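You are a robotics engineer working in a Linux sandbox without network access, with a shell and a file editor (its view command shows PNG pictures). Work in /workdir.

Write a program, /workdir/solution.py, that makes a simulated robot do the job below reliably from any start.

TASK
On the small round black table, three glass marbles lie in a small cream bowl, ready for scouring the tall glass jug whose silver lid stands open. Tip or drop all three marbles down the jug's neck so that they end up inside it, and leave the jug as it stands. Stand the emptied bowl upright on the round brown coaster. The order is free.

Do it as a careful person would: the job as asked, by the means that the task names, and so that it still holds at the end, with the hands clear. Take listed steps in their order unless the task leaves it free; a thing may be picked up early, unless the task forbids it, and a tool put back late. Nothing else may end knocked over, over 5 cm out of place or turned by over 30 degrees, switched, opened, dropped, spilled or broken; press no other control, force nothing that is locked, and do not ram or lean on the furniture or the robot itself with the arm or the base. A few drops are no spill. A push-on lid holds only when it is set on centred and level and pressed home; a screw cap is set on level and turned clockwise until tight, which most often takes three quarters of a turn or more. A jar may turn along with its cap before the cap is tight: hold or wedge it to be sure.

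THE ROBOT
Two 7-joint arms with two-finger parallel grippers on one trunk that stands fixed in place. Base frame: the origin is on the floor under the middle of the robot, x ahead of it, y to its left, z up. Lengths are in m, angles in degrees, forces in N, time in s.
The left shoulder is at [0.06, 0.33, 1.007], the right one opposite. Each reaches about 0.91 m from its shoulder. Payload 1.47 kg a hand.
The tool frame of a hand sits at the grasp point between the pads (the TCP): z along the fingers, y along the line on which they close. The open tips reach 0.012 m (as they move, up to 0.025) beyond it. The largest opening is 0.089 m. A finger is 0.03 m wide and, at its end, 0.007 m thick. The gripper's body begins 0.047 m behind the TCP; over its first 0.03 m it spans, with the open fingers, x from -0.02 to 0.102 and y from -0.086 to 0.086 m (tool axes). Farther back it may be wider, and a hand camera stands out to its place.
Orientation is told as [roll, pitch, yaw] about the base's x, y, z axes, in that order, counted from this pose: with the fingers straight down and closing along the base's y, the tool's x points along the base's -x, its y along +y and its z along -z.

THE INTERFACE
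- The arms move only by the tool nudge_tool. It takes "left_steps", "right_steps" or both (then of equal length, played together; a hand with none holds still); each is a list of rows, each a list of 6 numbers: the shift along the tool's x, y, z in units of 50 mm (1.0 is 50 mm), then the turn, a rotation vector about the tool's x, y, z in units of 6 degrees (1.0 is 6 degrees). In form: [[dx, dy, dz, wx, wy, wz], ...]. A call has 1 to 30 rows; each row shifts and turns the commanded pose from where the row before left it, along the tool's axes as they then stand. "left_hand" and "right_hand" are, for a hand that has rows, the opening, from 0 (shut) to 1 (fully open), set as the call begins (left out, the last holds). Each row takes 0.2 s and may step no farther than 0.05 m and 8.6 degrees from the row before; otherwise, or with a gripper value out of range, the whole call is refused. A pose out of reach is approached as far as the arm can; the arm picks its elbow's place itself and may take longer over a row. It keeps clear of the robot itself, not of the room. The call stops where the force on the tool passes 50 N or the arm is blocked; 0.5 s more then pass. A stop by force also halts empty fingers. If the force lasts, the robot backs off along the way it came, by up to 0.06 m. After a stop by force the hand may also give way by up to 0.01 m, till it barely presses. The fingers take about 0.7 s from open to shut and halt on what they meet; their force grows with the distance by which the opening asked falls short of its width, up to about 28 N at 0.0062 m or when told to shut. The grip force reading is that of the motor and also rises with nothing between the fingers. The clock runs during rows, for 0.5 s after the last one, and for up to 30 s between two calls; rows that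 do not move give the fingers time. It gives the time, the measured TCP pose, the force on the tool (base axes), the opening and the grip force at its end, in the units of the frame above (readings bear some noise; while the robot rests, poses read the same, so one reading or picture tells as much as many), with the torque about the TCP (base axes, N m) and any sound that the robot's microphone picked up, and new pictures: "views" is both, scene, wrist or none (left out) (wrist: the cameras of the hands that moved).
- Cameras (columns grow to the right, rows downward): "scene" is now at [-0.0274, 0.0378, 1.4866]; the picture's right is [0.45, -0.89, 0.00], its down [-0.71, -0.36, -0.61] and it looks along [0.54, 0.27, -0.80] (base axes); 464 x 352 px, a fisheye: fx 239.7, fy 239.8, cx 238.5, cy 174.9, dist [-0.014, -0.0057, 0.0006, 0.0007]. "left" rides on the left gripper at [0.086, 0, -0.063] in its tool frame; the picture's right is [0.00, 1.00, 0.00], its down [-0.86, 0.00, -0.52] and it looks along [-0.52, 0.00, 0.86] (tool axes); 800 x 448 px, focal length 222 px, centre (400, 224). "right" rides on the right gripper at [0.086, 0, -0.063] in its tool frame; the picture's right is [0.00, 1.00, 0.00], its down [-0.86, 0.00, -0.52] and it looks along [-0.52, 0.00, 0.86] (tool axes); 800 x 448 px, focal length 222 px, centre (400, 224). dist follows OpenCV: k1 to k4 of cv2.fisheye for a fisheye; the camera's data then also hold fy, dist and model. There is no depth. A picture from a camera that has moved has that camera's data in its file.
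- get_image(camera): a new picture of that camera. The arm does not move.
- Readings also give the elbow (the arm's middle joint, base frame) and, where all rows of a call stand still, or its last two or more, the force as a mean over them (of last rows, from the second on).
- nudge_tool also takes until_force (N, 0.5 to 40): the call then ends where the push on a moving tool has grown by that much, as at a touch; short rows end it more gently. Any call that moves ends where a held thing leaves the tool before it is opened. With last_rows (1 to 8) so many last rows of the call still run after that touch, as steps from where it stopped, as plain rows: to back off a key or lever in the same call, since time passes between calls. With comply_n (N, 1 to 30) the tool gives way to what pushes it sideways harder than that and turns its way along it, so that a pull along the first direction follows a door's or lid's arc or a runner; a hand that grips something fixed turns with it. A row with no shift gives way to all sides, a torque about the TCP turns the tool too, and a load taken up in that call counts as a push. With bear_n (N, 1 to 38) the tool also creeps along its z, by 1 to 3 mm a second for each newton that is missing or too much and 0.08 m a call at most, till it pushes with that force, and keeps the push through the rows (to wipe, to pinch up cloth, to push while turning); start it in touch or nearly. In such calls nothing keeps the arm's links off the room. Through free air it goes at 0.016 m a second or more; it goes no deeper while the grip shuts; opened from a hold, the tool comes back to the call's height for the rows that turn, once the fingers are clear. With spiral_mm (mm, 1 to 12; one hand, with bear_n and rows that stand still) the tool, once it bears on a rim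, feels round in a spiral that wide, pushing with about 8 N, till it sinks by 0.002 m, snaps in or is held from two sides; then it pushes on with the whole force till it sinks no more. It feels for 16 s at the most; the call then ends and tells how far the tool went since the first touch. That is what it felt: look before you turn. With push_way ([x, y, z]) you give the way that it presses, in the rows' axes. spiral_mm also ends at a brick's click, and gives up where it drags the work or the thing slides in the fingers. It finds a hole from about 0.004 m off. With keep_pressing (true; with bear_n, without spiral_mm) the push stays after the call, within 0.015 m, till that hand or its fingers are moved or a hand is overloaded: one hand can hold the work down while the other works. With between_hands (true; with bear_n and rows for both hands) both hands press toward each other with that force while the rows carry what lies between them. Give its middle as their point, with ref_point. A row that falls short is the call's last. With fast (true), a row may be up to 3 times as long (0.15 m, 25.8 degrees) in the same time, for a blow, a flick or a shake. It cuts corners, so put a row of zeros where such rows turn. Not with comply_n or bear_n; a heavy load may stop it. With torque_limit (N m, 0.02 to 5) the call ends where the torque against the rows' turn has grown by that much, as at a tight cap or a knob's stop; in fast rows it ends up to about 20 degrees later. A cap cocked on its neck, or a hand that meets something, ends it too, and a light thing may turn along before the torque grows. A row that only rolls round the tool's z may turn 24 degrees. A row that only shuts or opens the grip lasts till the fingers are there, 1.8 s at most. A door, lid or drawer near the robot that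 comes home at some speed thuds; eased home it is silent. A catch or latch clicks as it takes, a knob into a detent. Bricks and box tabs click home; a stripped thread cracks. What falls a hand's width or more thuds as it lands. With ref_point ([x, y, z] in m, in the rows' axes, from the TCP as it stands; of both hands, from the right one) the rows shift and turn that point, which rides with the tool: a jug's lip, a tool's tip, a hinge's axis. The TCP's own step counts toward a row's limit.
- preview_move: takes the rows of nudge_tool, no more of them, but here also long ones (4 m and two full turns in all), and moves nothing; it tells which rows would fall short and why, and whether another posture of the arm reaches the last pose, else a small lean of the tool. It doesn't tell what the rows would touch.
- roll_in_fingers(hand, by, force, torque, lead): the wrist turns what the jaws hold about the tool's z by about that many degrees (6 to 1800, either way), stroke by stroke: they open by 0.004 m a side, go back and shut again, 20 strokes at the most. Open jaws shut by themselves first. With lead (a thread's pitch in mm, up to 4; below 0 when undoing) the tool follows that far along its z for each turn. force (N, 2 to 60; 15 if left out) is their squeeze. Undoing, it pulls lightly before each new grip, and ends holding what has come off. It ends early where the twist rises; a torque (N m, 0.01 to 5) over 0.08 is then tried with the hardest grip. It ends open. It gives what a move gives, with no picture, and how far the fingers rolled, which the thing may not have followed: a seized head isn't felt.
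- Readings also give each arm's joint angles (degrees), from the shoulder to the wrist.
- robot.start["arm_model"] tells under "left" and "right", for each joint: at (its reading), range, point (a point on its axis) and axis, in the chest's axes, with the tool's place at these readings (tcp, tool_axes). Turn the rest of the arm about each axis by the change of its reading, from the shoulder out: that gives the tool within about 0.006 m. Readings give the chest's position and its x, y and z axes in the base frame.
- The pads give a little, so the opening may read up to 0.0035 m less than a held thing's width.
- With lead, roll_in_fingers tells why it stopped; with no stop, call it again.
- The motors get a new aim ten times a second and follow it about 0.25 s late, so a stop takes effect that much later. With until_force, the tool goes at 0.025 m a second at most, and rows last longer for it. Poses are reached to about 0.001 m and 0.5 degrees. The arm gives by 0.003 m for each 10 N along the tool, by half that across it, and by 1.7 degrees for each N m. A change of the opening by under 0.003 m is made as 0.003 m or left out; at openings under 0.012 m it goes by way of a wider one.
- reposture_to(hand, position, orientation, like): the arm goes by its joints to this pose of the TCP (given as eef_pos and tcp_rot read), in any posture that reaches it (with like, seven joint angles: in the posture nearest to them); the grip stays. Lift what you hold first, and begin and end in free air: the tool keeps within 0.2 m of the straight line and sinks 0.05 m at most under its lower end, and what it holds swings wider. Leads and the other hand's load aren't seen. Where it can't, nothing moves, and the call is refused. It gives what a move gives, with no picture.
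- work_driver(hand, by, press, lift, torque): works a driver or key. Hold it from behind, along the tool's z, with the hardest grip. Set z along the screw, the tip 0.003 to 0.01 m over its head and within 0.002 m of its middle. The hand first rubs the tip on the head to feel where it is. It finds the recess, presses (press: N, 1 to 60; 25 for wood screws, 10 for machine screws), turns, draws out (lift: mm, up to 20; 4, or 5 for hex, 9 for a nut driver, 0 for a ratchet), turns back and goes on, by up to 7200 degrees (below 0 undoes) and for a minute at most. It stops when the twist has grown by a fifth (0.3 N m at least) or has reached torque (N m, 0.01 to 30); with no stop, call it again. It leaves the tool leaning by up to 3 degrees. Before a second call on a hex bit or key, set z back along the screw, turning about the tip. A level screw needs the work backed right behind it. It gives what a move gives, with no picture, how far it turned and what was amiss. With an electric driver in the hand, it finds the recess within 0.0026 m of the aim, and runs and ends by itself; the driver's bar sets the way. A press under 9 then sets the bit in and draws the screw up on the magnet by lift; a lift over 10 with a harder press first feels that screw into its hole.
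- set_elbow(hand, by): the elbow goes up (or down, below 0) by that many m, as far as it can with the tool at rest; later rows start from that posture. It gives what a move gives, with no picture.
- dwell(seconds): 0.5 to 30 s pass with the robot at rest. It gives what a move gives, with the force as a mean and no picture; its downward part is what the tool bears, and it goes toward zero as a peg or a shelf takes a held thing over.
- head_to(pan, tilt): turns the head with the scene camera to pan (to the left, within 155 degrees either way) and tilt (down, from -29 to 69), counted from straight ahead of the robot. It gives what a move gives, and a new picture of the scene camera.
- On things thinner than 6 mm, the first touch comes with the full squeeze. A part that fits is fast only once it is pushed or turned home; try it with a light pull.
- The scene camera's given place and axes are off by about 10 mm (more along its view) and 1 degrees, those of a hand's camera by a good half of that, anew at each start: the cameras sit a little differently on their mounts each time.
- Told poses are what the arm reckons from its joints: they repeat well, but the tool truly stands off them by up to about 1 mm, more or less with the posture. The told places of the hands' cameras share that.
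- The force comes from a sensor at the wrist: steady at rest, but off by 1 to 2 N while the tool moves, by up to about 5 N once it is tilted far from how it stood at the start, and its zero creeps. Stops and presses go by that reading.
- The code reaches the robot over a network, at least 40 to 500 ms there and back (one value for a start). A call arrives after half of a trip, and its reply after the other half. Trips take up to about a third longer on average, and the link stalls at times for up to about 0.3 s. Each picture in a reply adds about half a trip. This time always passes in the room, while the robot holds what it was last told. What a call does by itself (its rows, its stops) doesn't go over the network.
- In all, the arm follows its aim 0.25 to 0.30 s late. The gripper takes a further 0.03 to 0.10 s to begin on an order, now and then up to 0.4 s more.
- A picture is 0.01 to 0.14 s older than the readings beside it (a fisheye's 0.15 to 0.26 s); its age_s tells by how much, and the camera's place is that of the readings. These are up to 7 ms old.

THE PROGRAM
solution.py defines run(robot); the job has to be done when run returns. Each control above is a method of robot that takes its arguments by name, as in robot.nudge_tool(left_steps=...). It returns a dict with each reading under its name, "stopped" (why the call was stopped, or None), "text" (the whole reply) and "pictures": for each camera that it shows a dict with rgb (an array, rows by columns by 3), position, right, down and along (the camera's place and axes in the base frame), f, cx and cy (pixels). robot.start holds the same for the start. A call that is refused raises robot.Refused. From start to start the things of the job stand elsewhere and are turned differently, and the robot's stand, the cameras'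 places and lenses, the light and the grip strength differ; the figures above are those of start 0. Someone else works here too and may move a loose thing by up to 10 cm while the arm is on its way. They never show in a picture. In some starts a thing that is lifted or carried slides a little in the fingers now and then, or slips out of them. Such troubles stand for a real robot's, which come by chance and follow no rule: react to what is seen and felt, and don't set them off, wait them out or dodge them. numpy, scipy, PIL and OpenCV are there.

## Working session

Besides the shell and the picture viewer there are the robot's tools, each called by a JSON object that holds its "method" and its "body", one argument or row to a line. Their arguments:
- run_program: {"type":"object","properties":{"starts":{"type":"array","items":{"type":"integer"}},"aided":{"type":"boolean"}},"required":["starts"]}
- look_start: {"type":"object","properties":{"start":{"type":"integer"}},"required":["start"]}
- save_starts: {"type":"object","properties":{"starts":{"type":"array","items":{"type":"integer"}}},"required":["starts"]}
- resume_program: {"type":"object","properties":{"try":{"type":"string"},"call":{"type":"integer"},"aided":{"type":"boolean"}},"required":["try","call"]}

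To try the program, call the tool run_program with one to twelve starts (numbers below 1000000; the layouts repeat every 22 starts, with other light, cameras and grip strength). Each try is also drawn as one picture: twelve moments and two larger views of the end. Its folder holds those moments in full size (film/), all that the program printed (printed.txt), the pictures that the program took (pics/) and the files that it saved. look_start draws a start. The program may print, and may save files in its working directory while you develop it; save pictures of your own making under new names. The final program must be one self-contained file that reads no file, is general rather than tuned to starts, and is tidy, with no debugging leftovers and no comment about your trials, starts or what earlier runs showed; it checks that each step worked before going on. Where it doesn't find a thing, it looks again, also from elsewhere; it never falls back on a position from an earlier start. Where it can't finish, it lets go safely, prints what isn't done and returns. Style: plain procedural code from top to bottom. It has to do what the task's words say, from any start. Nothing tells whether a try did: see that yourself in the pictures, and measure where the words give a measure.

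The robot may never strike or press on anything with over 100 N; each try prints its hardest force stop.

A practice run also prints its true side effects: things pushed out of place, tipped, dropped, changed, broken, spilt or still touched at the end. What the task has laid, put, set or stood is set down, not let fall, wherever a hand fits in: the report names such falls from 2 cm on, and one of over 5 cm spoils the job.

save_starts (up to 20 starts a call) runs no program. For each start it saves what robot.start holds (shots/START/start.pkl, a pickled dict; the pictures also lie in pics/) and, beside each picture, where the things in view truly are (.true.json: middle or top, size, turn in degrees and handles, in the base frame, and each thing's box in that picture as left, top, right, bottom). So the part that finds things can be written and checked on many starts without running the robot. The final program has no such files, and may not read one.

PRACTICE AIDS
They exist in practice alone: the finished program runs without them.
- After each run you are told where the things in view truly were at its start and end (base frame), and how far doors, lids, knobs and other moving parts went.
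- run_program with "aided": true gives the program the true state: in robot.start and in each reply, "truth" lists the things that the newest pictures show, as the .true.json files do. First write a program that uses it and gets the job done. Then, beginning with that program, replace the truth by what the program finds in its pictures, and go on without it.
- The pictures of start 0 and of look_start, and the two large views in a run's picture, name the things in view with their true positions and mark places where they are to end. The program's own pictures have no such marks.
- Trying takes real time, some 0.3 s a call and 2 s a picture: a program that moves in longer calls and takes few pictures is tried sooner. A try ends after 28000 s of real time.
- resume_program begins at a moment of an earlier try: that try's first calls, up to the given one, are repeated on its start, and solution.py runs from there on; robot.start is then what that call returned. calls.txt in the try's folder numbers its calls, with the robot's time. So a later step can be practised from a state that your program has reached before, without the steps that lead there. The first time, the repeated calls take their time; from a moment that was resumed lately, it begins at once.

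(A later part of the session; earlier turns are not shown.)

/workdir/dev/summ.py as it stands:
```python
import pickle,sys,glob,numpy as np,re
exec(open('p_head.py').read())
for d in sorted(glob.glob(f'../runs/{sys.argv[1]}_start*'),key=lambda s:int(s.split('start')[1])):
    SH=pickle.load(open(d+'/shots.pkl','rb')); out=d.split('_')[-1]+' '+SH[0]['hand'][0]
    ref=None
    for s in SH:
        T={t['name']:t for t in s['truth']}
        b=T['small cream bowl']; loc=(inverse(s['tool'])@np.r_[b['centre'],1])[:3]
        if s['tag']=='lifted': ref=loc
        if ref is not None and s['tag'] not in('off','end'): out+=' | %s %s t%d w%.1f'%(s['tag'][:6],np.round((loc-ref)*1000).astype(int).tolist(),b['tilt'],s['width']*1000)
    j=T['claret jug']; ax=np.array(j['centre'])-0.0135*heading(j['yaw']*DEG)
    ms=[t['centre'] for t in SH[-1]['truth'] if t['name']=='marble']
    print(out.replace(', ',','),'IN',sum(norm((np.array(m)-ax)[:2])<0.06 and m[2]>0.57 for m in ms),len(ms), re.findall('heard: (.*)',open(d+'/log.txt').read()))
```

View /workdir/dev/a.png

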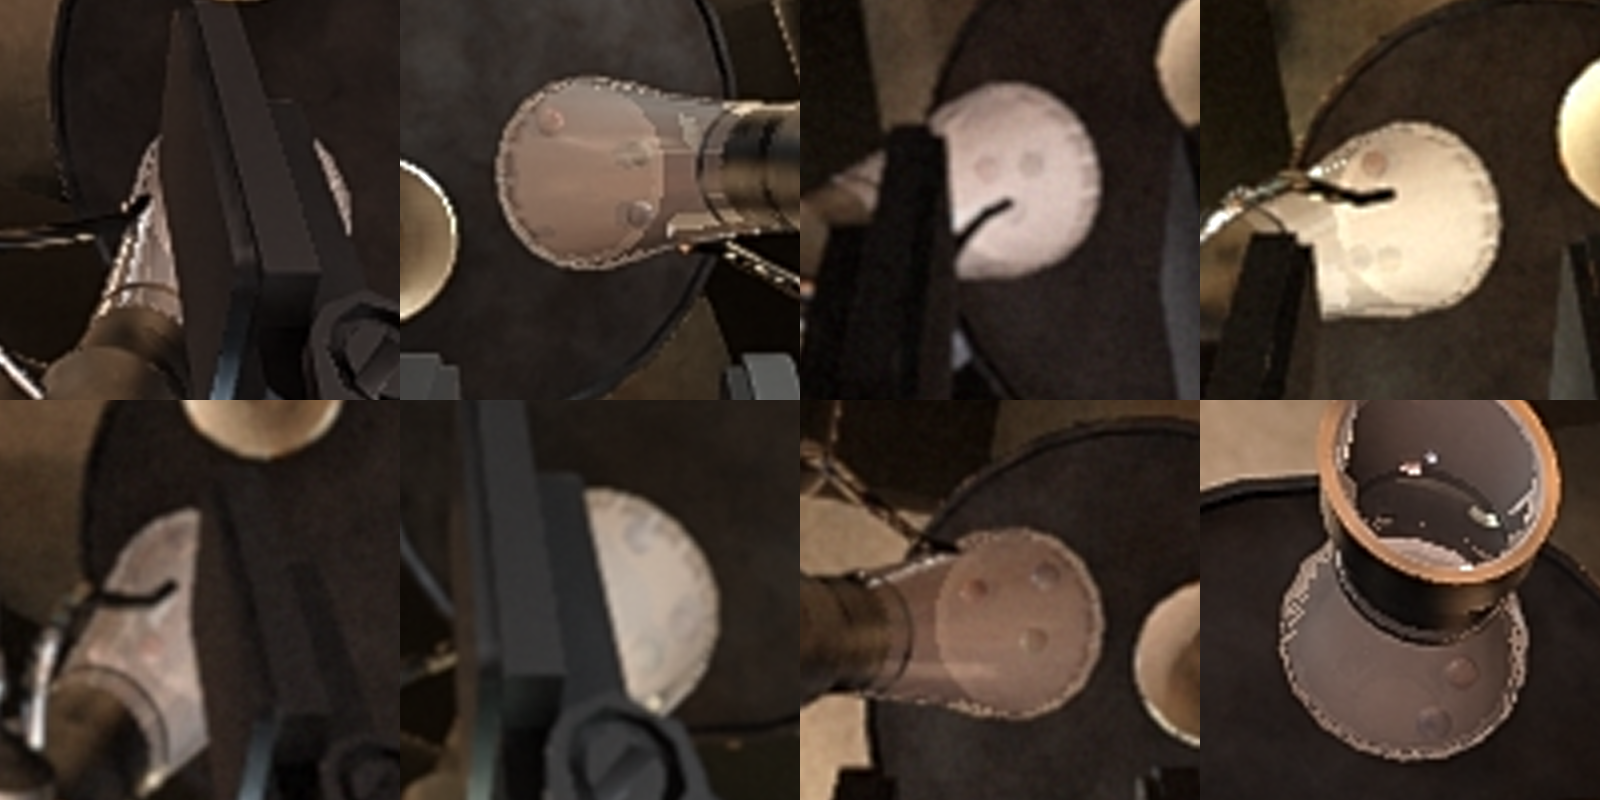

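{"method": "run_program", "body": {
  "starts": [25,27,29,31,33,34,36,40,43,46],
  "aided": true
}}

```text
start 25: the program ran to its end; ended at 74 s after 42 calls; force stops 0; side effects: none; picture: runs/007_start25/film.png
truly, at the start (base frame, m): marble middle [0.447, -0.102, 0.57], turned -48.0 degrees; claret jug middle [0.471, 0.116, 0.705], turned 43.0 degrees; marble middle [0.442, -0.076, 0.57], turned -48.0 degrees; marble middle [0.421, -0.095, 0.57], turned -48.0 degrees; small cream bowl middle [0.437, -0.091, 0.576], turned -48.0 degrees; leather coaster middle [0.533, -0.03, 0.558], turned 125.0 degrees; claret jug lid middle [0.498, 0.141, 0.891], turned to 100.0 degrees (shut 0.0, open 100.0)
truly, at the end (base frame, m): marble middle [0.448, 0.06, 0.573], turned 31.0 degrees; claret jug middle [0.471, 0.116, 0.705], turned 43.0 degrees; marble middle [0.433, 0.078, 0.573], turned -149.0 degrees; marble middle [0.489, 0.122, 0.573], turned 8.0 degrees; small cream bowl middle [0.536, -0.028, 0.582], turned -66.0 degrees; leather coaster middle [0.533, -0.03, 0.558], turned 125.0 degrees; claret jug lid middle [0.498, 0.141, 0.891], turned to 100.0 degrees (shut 0.0, open 100.0)
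truly, parts that move: claret jug lid turns from 0 (shut) to 100 (open) degrees: 100 at the start, 100 to 100 on the way, 100 at the end
depth short by 1.0 [0.1, 2.4, -1.7]

start 27: the program ran to its end; ended at 78 s after 42 calls; force stops 0; side effects: none; picture: runs/007_start27/film.png
truly, at the start (base frame, m): marble middle [0.411, -0.073, 0.57], turned -48.0 degrees; claret jug middle [0.334, 0.107, 0.705], turned 139.0 degrees; marble middle [0.406, -0.046, 0.57], turned -48.0 degrees; marble middle [0.385, -0.065, 0.57], turned -48.0 degrees; small cream bowl middle [0.401, -0.062, 0.576], turned -48.0 degrees; leather coaster middle [0.513, 0.018, 0.558], turned 71.0 degrees; claret jug lid middle [0.306, 0.131, 0.891], turned to 100.0 degrees (shut 0.0, open 100.0)
truly, at the end (base frame, m): marble middle [0.337, 0.1, 0.573], turned 124.0 degrees; claret jug middle [0.334, 0.106, 0.705], turned 139.0 degrees; marble middle [0.316, 0.083, 0.573], turned -178.0 degrees; marble middle [0.361, 0.084, 0.573], turned 143.0 degrees; small cream bowl middle [0.516, 0.02, 0.582], turned -55.0 degrees; leather coaster middle [0.513, 0.018, 0.558], turned 71.0 degrees; claret jug lid middle [0.306, 0.131, 0.891], turned to 100.0 degrees (shut 0.0, open 100.0)
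truly, parts that move: claret jug lid turns from 0 (shut) to 100 (open) degrees: 100 at the start, 100 to 100 on the way, 100 at the end
depth short by 0.9 [-2.3, 1.2, -3.6]

start 29: the program ran to its end; ended at 76 s after 42 calls; force stops 0; side effects: none; picture: runs/007_start29/film.png
truly, at the start (base frame, m): marble middle [0.476, 0.108, 0.57], turned 141.0 degrees; claret jug middle [0.485, -0.087, 0.705], turned -127.0 degrees; marble middle [0.485, 0.083, 0.57], turned 141.0 degrees; marble middle [0.503, 0.105, 0.57], turned 141.0 degrees; small cream bowl middle [0.488, 0.099, 0.576], turned 141.0 degrees; leather coaster middle [0.345, -0.029, 0.558], turned -161.0 degrees; claret jug lid middle [0.462, -0.117, 0.891], turned to 100.0 degrees (shut 0.0, open 100.0)
truly, at the end (base frame, m): marble middle [0.484, -0.119, 0.573], turned -141.0 degrees; claret jug middle [0.485, -0.088, 0.705], turned -127.0 degrees; marble middle [0.483, -0.05, 0.573], turned 22.0 degrees; marble middle [0.498, -0.106, 0.573], turned 92.0 degrees; small cream bowl middle [0.348, -0.029, 0.582], turned 118.0 degrees; leather coaster middle [0.345, -0.029, 0.558], turned -161.0 degrees; claret jug lid middle [0.462, -0.117, 0.891], turned to 100.0 degrees (shut 0.0, open 100.0)
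truly, parts that move: claret jug lid turns from 0 (shut) to 100 (open) degrees: 100 at the start, 100 to 100 on the way, 100 at the end
depth short by 1.4 [-0.2, -0.1, 0.3]

start 31: the program ran to its end; ended at 81 s after 42 calls; force stops 0; side effects: none; picture: runs/007_start31/film.png
truly, at the start (base frame, m): marble middle [0.548, -0.19, 0.57], turned -49.0 degrees; claret jug middle [0.532, -0.003, 0.705], turned -49.0 degrees; marble middle [0.544, -0.163, 0.57], turned -49.0 degrees; marble middle [0.522, -0.182, 0.57], turned -49.0 degrees; small cream bowl middle [0.538, -0.179, 0.576], turned -49.0 degrees; leather coaster middle [0.723, -0.118, 0.558], turned 126.0 degrees; claret jug lid middle [0.556, -0.031, 0.891], turned to 100.0 degrees (shut 0.0, open 100.0)
truly, at the end (base frame, m): marble middle [0.519, 0.027, 0.573], turned 143.0 degrees; claret jug middle [0.532, -0.003, 0.705], turned -49.0 degrees; marble middle [0.481, -0.007, 0.573], turned -43.0 degrees; marble middle [0.538, -0.011, 0.573], turned -76.0 degrees; small cream bowl middle [0.723, -0.119, 0.582], turned -92.0 degrees; leather coaster middle [0.723, -0.118, 0.558], turned 126.0 degrees; claret jug lid middle [0.556, -0.031, 0.891], turned to 100.0 degrees (shut 0.0, open 100.0)
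truly, parts that move: claret jug lid turns from 0 (shut) to 100 (open) degrees: 100 at the start, 100 to 100 on the way, 100 at the end
depth short by 1.0 [0.0, -0.1, 0.8]

start 33: the program ran to its end; ended at 69 s after 42 calls; force stops 0; side effects: none; picture: runs/007_start33/film.png
truly, at the start (base frame, m): marble middle [0.495, 0.079, 0.57], turned 137.0 degrees; claret jug middle [0.478, -0.099, 0.705], turned -40.0 degrees; marble middle [0.502, 0.053, 0.57], turned 137.0 degrees; marble middle [0.521, 0.073, 0.57], turned 137.0 degrees; small cream bowl middle [0.506, 0.068, 0.576], turned 137.0 degrees; leather coaster middle [0.333, -0.001, 0.558], turned -50.0 degrees; claret jug lid middle [0.506, -0.123, 0.891], turned to 100.0 degrees (shut 0.0, open 100.0)
truly, at the end (base frame, m): claret jug middle [0.478, -0.099, 0.705], turned -40.0 degrees; small cream bowl middle [0.342, -0.014, 0.582], turned 118.0 degrees; leather coaster middle [0.333, -0.001, 0.558], turned -50.0 degrees; claret jug lid middle [0.506, -0.123, 0.891], turned to 100.0 degrees (shut 0.0, open 100.0)
truly, parts that move: claret jug lid turns from 0 (shut) to 100 (open) degrees: 100 at the start, 100 to 100 on the way, 100 at the end
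depth short by 2.0 [0.3, -0.4, 0.7]

start 34: the program ran to its end; ended at 85 s after 42 calls; force stops 0; side effects: none; picture: runs/007_start34/film.png
truly, at the start (base frame, m): marble middle [0.474, -0.098, 0.57], turned -50.0 degrees; claret jug middle [0.439, 0.107, 0.705], turned -61.0 degrees; marble middle [0.47, -0.072, 0.57], turned -50.0 degrees; marble middle [0.448, -0.09, 0.57], turned -50.0 degrees; small cream bowl middle [0.464, -0.087, 0.576], turned -50.0 degrees; leather coaster middle [0.585, -0.027, 0.558], turned -76.0 degrees; claret jug lid middle [0.458, 0.074, 0.891], turned to 100.0 degrees (shut 0.0, open 100.0)
truly, at the end (base frame, m): marble middle [0.384, 0.121, 0.573], turned -137.0 degrees; claret jug middle [0.44, 0.107, 0.705], turned -61.0 degrees; small cream bowl middle [0.583, -0.028, 0.582], turned 0.0 degrees; leather coaster middle [0.585, -0.027, 0.558], turned -76.0 degrees; claret jug lid middle [0.458, 0.074, 0.891], turned to 100.0 degrees (shut 0.0, open 100.0)
truly, parts that move: claret jug lid turns from 0 (shut) to 100 (open) degrees: 100 at the start, 100 to 100 on the way, 100 at the end
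depth short by 1.5 [-0.2, 0.4, -0.1]

start 36: the program ran to its end; ended at 74 s after 42 calls; force stops 0; side effects: none; picture: runs/007_start36/film.png
truly, at the start (base frame, m): marble middle [0.504, 0.066, 0.57], turned 132.0 degrees; claret jug middle [0.463, -0.129, 0.705], turned -141.0 degrees; marble middle [0.509, 0.04, 0.57], turned 132.0 degrees; marble middle [0.53, 0.058, 0.57], turned 132.0 degrees; small cream bowl middle [0.514, 0.055, 0.576], turned 132.0 degrees; leather coaster middle [0.388, 0.025, 0.558], turned 118.0 degrees; claret jug lid middle [0.434, -0.152, 0.891], turned to 100.0 degrees (shut 0.0, open 100.0)
truly, at the end (base frame, m): marble middle [0.44, -0.12, 0.573], turned -45.0 degrees; claret jug middle [0.463, -0.129, 0.705], turned -141.0 degrees; marble middle [0.49, -0.134, 0.573], turned -81.0 degrees; marble middle [0.477, -0.085, 0.573], turned -165.0 degrees; small cream bowl middle [0.388, 0.026, 0.582], turned 130.0 degrees; leather coaster middle [0.388, 0.025, 0.558], turned 118.0 degrees; claret jug lid middle [0.434, -0.153, 0.891], turned to 100.0 degrees (shut 0.0, open 100.0)
truly, parts that move: claret jug lid turns from 0 (shut) to 100 (open) degrees: 100 at the start, 100 to 100 on the way, 100 at the end
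depth short by 1.6 [1.6, -0.3, -0.6]

start 40: the program ran to its end; ended at 94 s after 43 calls; force stops 0; side effects: none; picture: runs/007_start40/film.png
truly, at the start (base frame, m): marble middle [0.4, -0.037, 0.57], turned -43.0 degrees; claret jug middle [0.441, 0.18, 0.705], turned -38.0 degrees; marble middle [0.393, -0.012, 0.57], turned -43.0 degrees; marble middle [0.374, -0.032, 0.57], turned -43.0 degrees; small cream bowl middle [0.389, -0.027, 0.576], turned -43.0 degrees; leather coaster middle [0.552, 0.066, 0.558], turned -37.0 degrees; claret jug lid middle [0.47, 0.157, 0.891], turned to 100.0 degrees (shut 0.0, open 100.0)
truly, at the end (base frame, m): marble middle [0.454, 0.17, 0.573], turned -60.0 degrees; claret jug middle [0.443, 0.177, 0.705], turned -39.0 degrees; marble middle [0.426, 0.195, 0.573], turned -145.0 degrees; marble middle [0.468, 0.213, 0.573], turned 2.0 degrees; small cream bowl middle [0.567, 0.063, 0.582], turned 150.0 degrees; leather coaster middle [0.552, 0.066, 0.558], turned -37.0 degrees; claret jug lid middle [0.472, 0.154, 0.891], turned to 100.0 degrees (shut 0.0, open 100.0)
truly, parts that move: claret jug lid turns from 0 (shut) to 100 (open) degrees: 100 at the start, 100 to 100 on the way, 100 at the end
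depth short by 1.5 [0.0, -0.4, -0.1]

start 43: the program ran to its end; ended at 83 s after 42 calls; force stops 0; side effects: none; picture: runs/007_start43/film.png
truly, at the start (base frame, m): marble middle [0.482, -0.065, 0.57], turned -85.0 degrees; claret jug middle [0.626, 0.102, 0.705], turned 5.0 degrees; marble middle [0.494, -0.041, 0.57], turned -85.0 degrees; marble middle [0.466, -0.043, 0.57], turned -85.0 degrees; small cream bowl middle [0.481, -0.05, 0.576], turned -85.0 degrees; leather coaster middle [0.631, -0.052, 0.558], turned 67.0 degrees; claret jug lid middle [0.663, 0.105, 0.891], turned to 100.0 degrees (shut 0.0, open 100.0)
truly, at the end (base frame, m): marble middle [0.618, 0.124, 0.573], turned -76.0 degrees; claret jug middle [0.626, 0.102, 0.705], turned 5.0 degrees; marble middle [0.641, 0.13, 0.573], turned 62.0 degrees; marble middle [0.632, 0.078, 0.573], turned 134.0 degrees; small cream bowl middle [0.634, -0.053, 0.582], turned -115.0 degrees; leather coaster middle [0.631, -0.052, 0.558], turned 67.0 degrees; claret jug lid middle [0.663, 0.105, 0.891], turned to 100.0 degrees (shut 0.0, open 100.0)
truly, parts that move: claret jug lid turns from 0 (shut) to 100 (open) degrees: 100 at the start, 100 to 100 on the way, 100 at the end
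depth short by 2.2 [0.3, 0.1, 1.7]

start 46: the program ran to its end; ended at 91 s after 42 calls; force stops 0; side effects: none; picture: runs/007_start46/film.png
truly, at the start (base frame, m): marble middle [0.48, -0.085, 0.57], turned -85.0 degrees; claret jug middle [0.608, 0.103, 0.705], turned 91.0 degrees; marble middle [0.492, -0.061, 0.57], turned -85.0 degrees; marble middle [0.464, -0.063, 0.57], turned -85.0 degrees; small cream bowl middle [0.479, -0.07, 0.576], turned -85.0 degrees; leather coaster middle [0.66, -0.072, 0.558], turned -118.0 degrees; claret jug lid middle [0.607, 0.14, 0.891], turned to 100.0 degrees (shut 0.0, open 100.0)
truly, at the end (base frame, m): marble middle [0.598, 0.134, 0.573], turned 155.0 degrees; claret jug middle [0.608, 0.103, 0.705], turned 91.0 degrees; marble middle [0.614, 0.093, 0.573], turned 48.0 degrees; marble middle [0.613, 0.113, 0.573], turned 65.0 degrees; small cream bowl middle [0.662, -0.068, 0.582], turned -32.0 degrees; leather coaster middle [0.66, -0.072, 0.558], turned -118.0 degrees; claret jug lid middle [0.607, 0.14, 0.891], turned to 100.0 degrees (shut 0.0, open 100.0)
truly, parts that move: claret jug lid turns from 0 (shut) to 100 (open) degrees: 100 at the start, 100 to 100 on the way, 100 at the end
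depth short by 0.9 [1.1, 1.5, -0.5]
```

```bash
cd /workdir/dev; python3 summ.py 007 | sed 's/lifted \[0,0,0\]//; s/thud/T/g' | cut -c1-250; grep -v "truth" ../runs/007_start40/log.txt | cut -c1-150 | sed -n '1p;14,40p'; grep truth ../runs/007_start40/log.txt | cut -c1-70 | tail -9; grep -h "stopped\|refused" ../runs/007_*/log.txt | cut -c1-200 | grep -v "row [0-9]* (.* hand): the force on the tool changed" | head
```

```text
start25 r |  t1 w8.3 | overju [0,-1,2] t2 w8.0 | tilt45 [2,0,3] t43 w8.0 | tilt85 [1,0,2] t83 w8.0 | highco [2,0,4] t4 w7.7 | overco [2,1,4] t4 w7.7 IN 3 3 ['T, T, T, T']
start27 l |  t1 w7.9 | overju [1,0,0] t1 w8.3 | tilt45 [0,0,1] t42 w7.6 | tilt85 [0,0,2] t83 w7.6 | highco [1,0,3] t4 w7.6 | overco [1,0,3] t4 w7.6 IN 3 3 ['T, T, T, T', 'T']
start29 r |  t1 w8.3 | overju [1,0,0] t1 w8.3 | tilt45 [1,0,0] t44 w8.3 | tilt85 [0,0,0] t84 w8.3 | highco [2,0,2] t4 w8.0 | overco [2,0,2] t4 w8.0 IN 3 3 ['T, T, T, T']
start31 r |  t1 w8.8 | overju [1,-2,2] t1 w8.4 | tilt45 [2,-3,0] t44 w8.8 | tilt85 [3,-2,0] t84 w8.8 | highco [3,-1,1] t1 w8.4 | overco [2,0,1] t1 w8.4 IN 3 3 ['T, T, T, T']
start33 l |  t0 w8.4 | overju [3,0,4] t5 w7.5 | tilt45 [4,0,6] t38 w7.2 | tilt85 [5,0,6] t78 w7.2 | highco [9,0,14] t18 w6.4 | overco [9,0,14] t18 w6.4 IN 3 3 ['T, T, T, T']
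start34 l |  t0 w8.4 | overju [0,1,1] t0 w8.4 | tilt45 [0,1,1] t45 w8.1 | tilt85 [1,1,1] t85 w8.1 | highco [-1,1,1] t1 w8.1 | overco [0,0,1] t1 w8.1 IN 3 3 ['T, T, T, T']
start36 r |  t1 w8.3 | overju [0,-1,0] t1 w8.3 | tilt45 [-1,-1,0] t44 w8.3 | tilt85 [0,-1,-1] t84 w8.3 | highco [-1,0,1] t1 w8.3 | overco [-1,0,0] t1 w8.3 IN 3 3 ['T, T, T, T']
start40 r |  t1 w8.3 | overju [5,0,8] t9 w7.2 | tilt45 [7,-1,14] t33 w6.8 | tilt85 [6,-1,14] t72 w7.2 | highco [6,-1,13] t12 w7.2 | overco [7,-2,13] t12 w7.2 IN 3 3 ['T, T, T, T']
start43 r |  t1 w8.7 | overju [0,1,4] t4 w8.0 | tilt45 [2,1,4] t41 w8.0 | tilt85 [3,0,4] t81 w8.0 | highco [0,0,2] t4 w8.0 | overco [-1,0,3] t4 w8.0 IN 3 3 ['T, T, T, T']
start46 r |  t1 w8.4 | overju [0,0,0] t1 w8.4 | tilt45 [2,0,2] t43 w8.1 | tilt85 [3,0,2] t83 w8.1 | highco [3,-1,6] t6 w7.6 | overco [3,-1,6] t6 w7.6 IN 3 3 ['T, T, T, T']
right {'cost': 79.0, 'side': 57.0, 'grasp': 30.0, 'toward': -58.0, 'lip': 101.0, 'long_way': 0.0, 'pour_swing': -189.0, 'setting': 240.0, 'set_swing':
high
   t33.0 r at [0.455 0.003 0.651] err [1.5 0.4 0.6] 0.2deg F [0.1, -0.3, -0.4] w 0.0295 q [24, 58, 6, 87, 28, 63, -104] 
pre
   t36.3 r at [ 0.437 -0.007  0.606] err [1.6 0.6 0.6] 0.2deg F [0.1, -0.5, -0.2] w 0.0295 q [24, 62, 6, 90, 28, 58, -107] 
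   t38.9 r at [ 0.437 -0.007  0.605] err [ 1.3  0.4 -0.5] 0.2deg F [0.2, -0.5, 0.1] w 0.0137 q [24, 62, 6, 90, 28, 58, -107] 
   t40.8 r at [ 0.433 -0.009  0.596] err [1.2 0.9 0.3] 0.2deg F [0.0, -0.4, -0.1] w 0.0137 q [24, 62, 6, 90, 28, 57, -107] 
depth short by 1.5 [0.0, -0.4, -0.1]
at
   t43.0 r at [ 0.433 -0.008  0.598] err [1.5 1.4 1.4] 0.2deg F [-0.3, -0.1, 2.6] w 0.0083 q [24, 62, 6, 90, 28, 57, -107] 
   t44.2 r at [ 0.433 -0.009  0.626] err [1.2 1.2 0.2] 0.3deg F [0.2, -0.2, -1.3] w 0.0083 q [23, 58, 7, 93, 28, 58, -106] 
lifted
   t47.6 r at [ 0.432 -0.01   0.991] err [-0.1  0.1 -0. ] 0.3deg F [-0.2, -0.1, -1.8] w 0.0083 q [20, 21, 8, 89, 26, 95, -89] 
   t54.6 r at [0.447 0.174 0.992] err [-0.3 -0.8  0.3] 0.5deg F [-0.2, -0.1, -1.7] w 0.0076 q [50, 20, 15, 97, -49, 56, 132] 
   t56.6 r at [0.452 0.239 0.991] err [-1.7 -3.9 -0.1] 1.8deg F [0.1, 0.2, -1.2] w 0.0072 q [67, 65, 8, 20, -45, 101, 139] 
overjug
   t58.6 r at [0.352 0.23  0.991] err [-0.2 -0.8  0.2] 0.2deg F [-0.2, 0.4, -1.4] w 0.0072 q [70, 44, 11, 56, -43, 96, 156] 
   t61.8 r at [0.363 0.214 0.921] err [ 0.2 -0.5 -0. ] 0.3deg F [-0.4, 0.0, -1.8] w 0.0068 q [40, 22, 23, 104, -12, 39, 151] 
tilt45
   t69.0 r at [0.383 0.18  0.926] err [-0.8 -0.9  0.6] 0.1deg F [-0.4, -1.1, -1.5] w 0.0072 q [-10, 32, 66, 120, 42, 20, 96] 
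   TEXT heard: thud, thud, thud, thud
tilt85
   t73.5 r at [0.352 0.23  0.991] err [-0.6 -0.4  0.2] 0.5deg F [-0.4, 0.2, -0.9] w 0.0072 q [72, 43, 8, 57, -41, 95, 156] 
   t78.3 r at [0.525 0.03  0.853] err [ 1.6 -0.2  0.6] 0.3deg F [-0.6, -0.1, -1.3] w 0.0072 q [43, 19, -4, 121, -71, 20, 140] 
highcoaster
   t81.5 r at [0.523 0.029 0.673] err [-0.3 -0.5  0.7] 0.3deg F [-0.3, 0.0, -1.4] w 0.0072 q [26, 47, 16, 110, -112, 30, 175] 
overcoaster
   t83.2 r at [0.524 0.03  0.628] err [ 0.2 -0.1  0.8] 0.3deg F [-0.4, -0.1, -1.4] w 0.0072 q [17, 57, 26, 106, -120, 38, 175] 
  truth bowl [ 0.389 -0.027  0.597] [0] mouth [0.43  0.188 0.855] coas
  truth bowl [ 0.39  -0.027  0.625] [1] mouth [0.43  0.188 0.855] coas
  truth bowl [0.502 0.245 0.986] [9] mouth [0.43  0.188 0.855] coaster
  truth bowl [0.401 0.24  0.901] [33] mouth [0.43  0.188 0.855] coaste
  truth bowl [0.408 0.228 0.916] [72] mouth [0.43  0.188 0.855] coaste
  truth bowl [0.566 0.065 0.845] [12] mouth [0.433 0.185 0.855] coaste
  truth bowl [0.565 0.065 0.665] [12] mouth [0.433 0.185 0.855] coaste
  truth bowl [0.567 0.063 0.603] [0] mouth [0.433 0.185 0.855] coaster
  truth bowl [0.567 0.063 0.603] [0] mouth [0.433 0.185 0.855] coaster
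```

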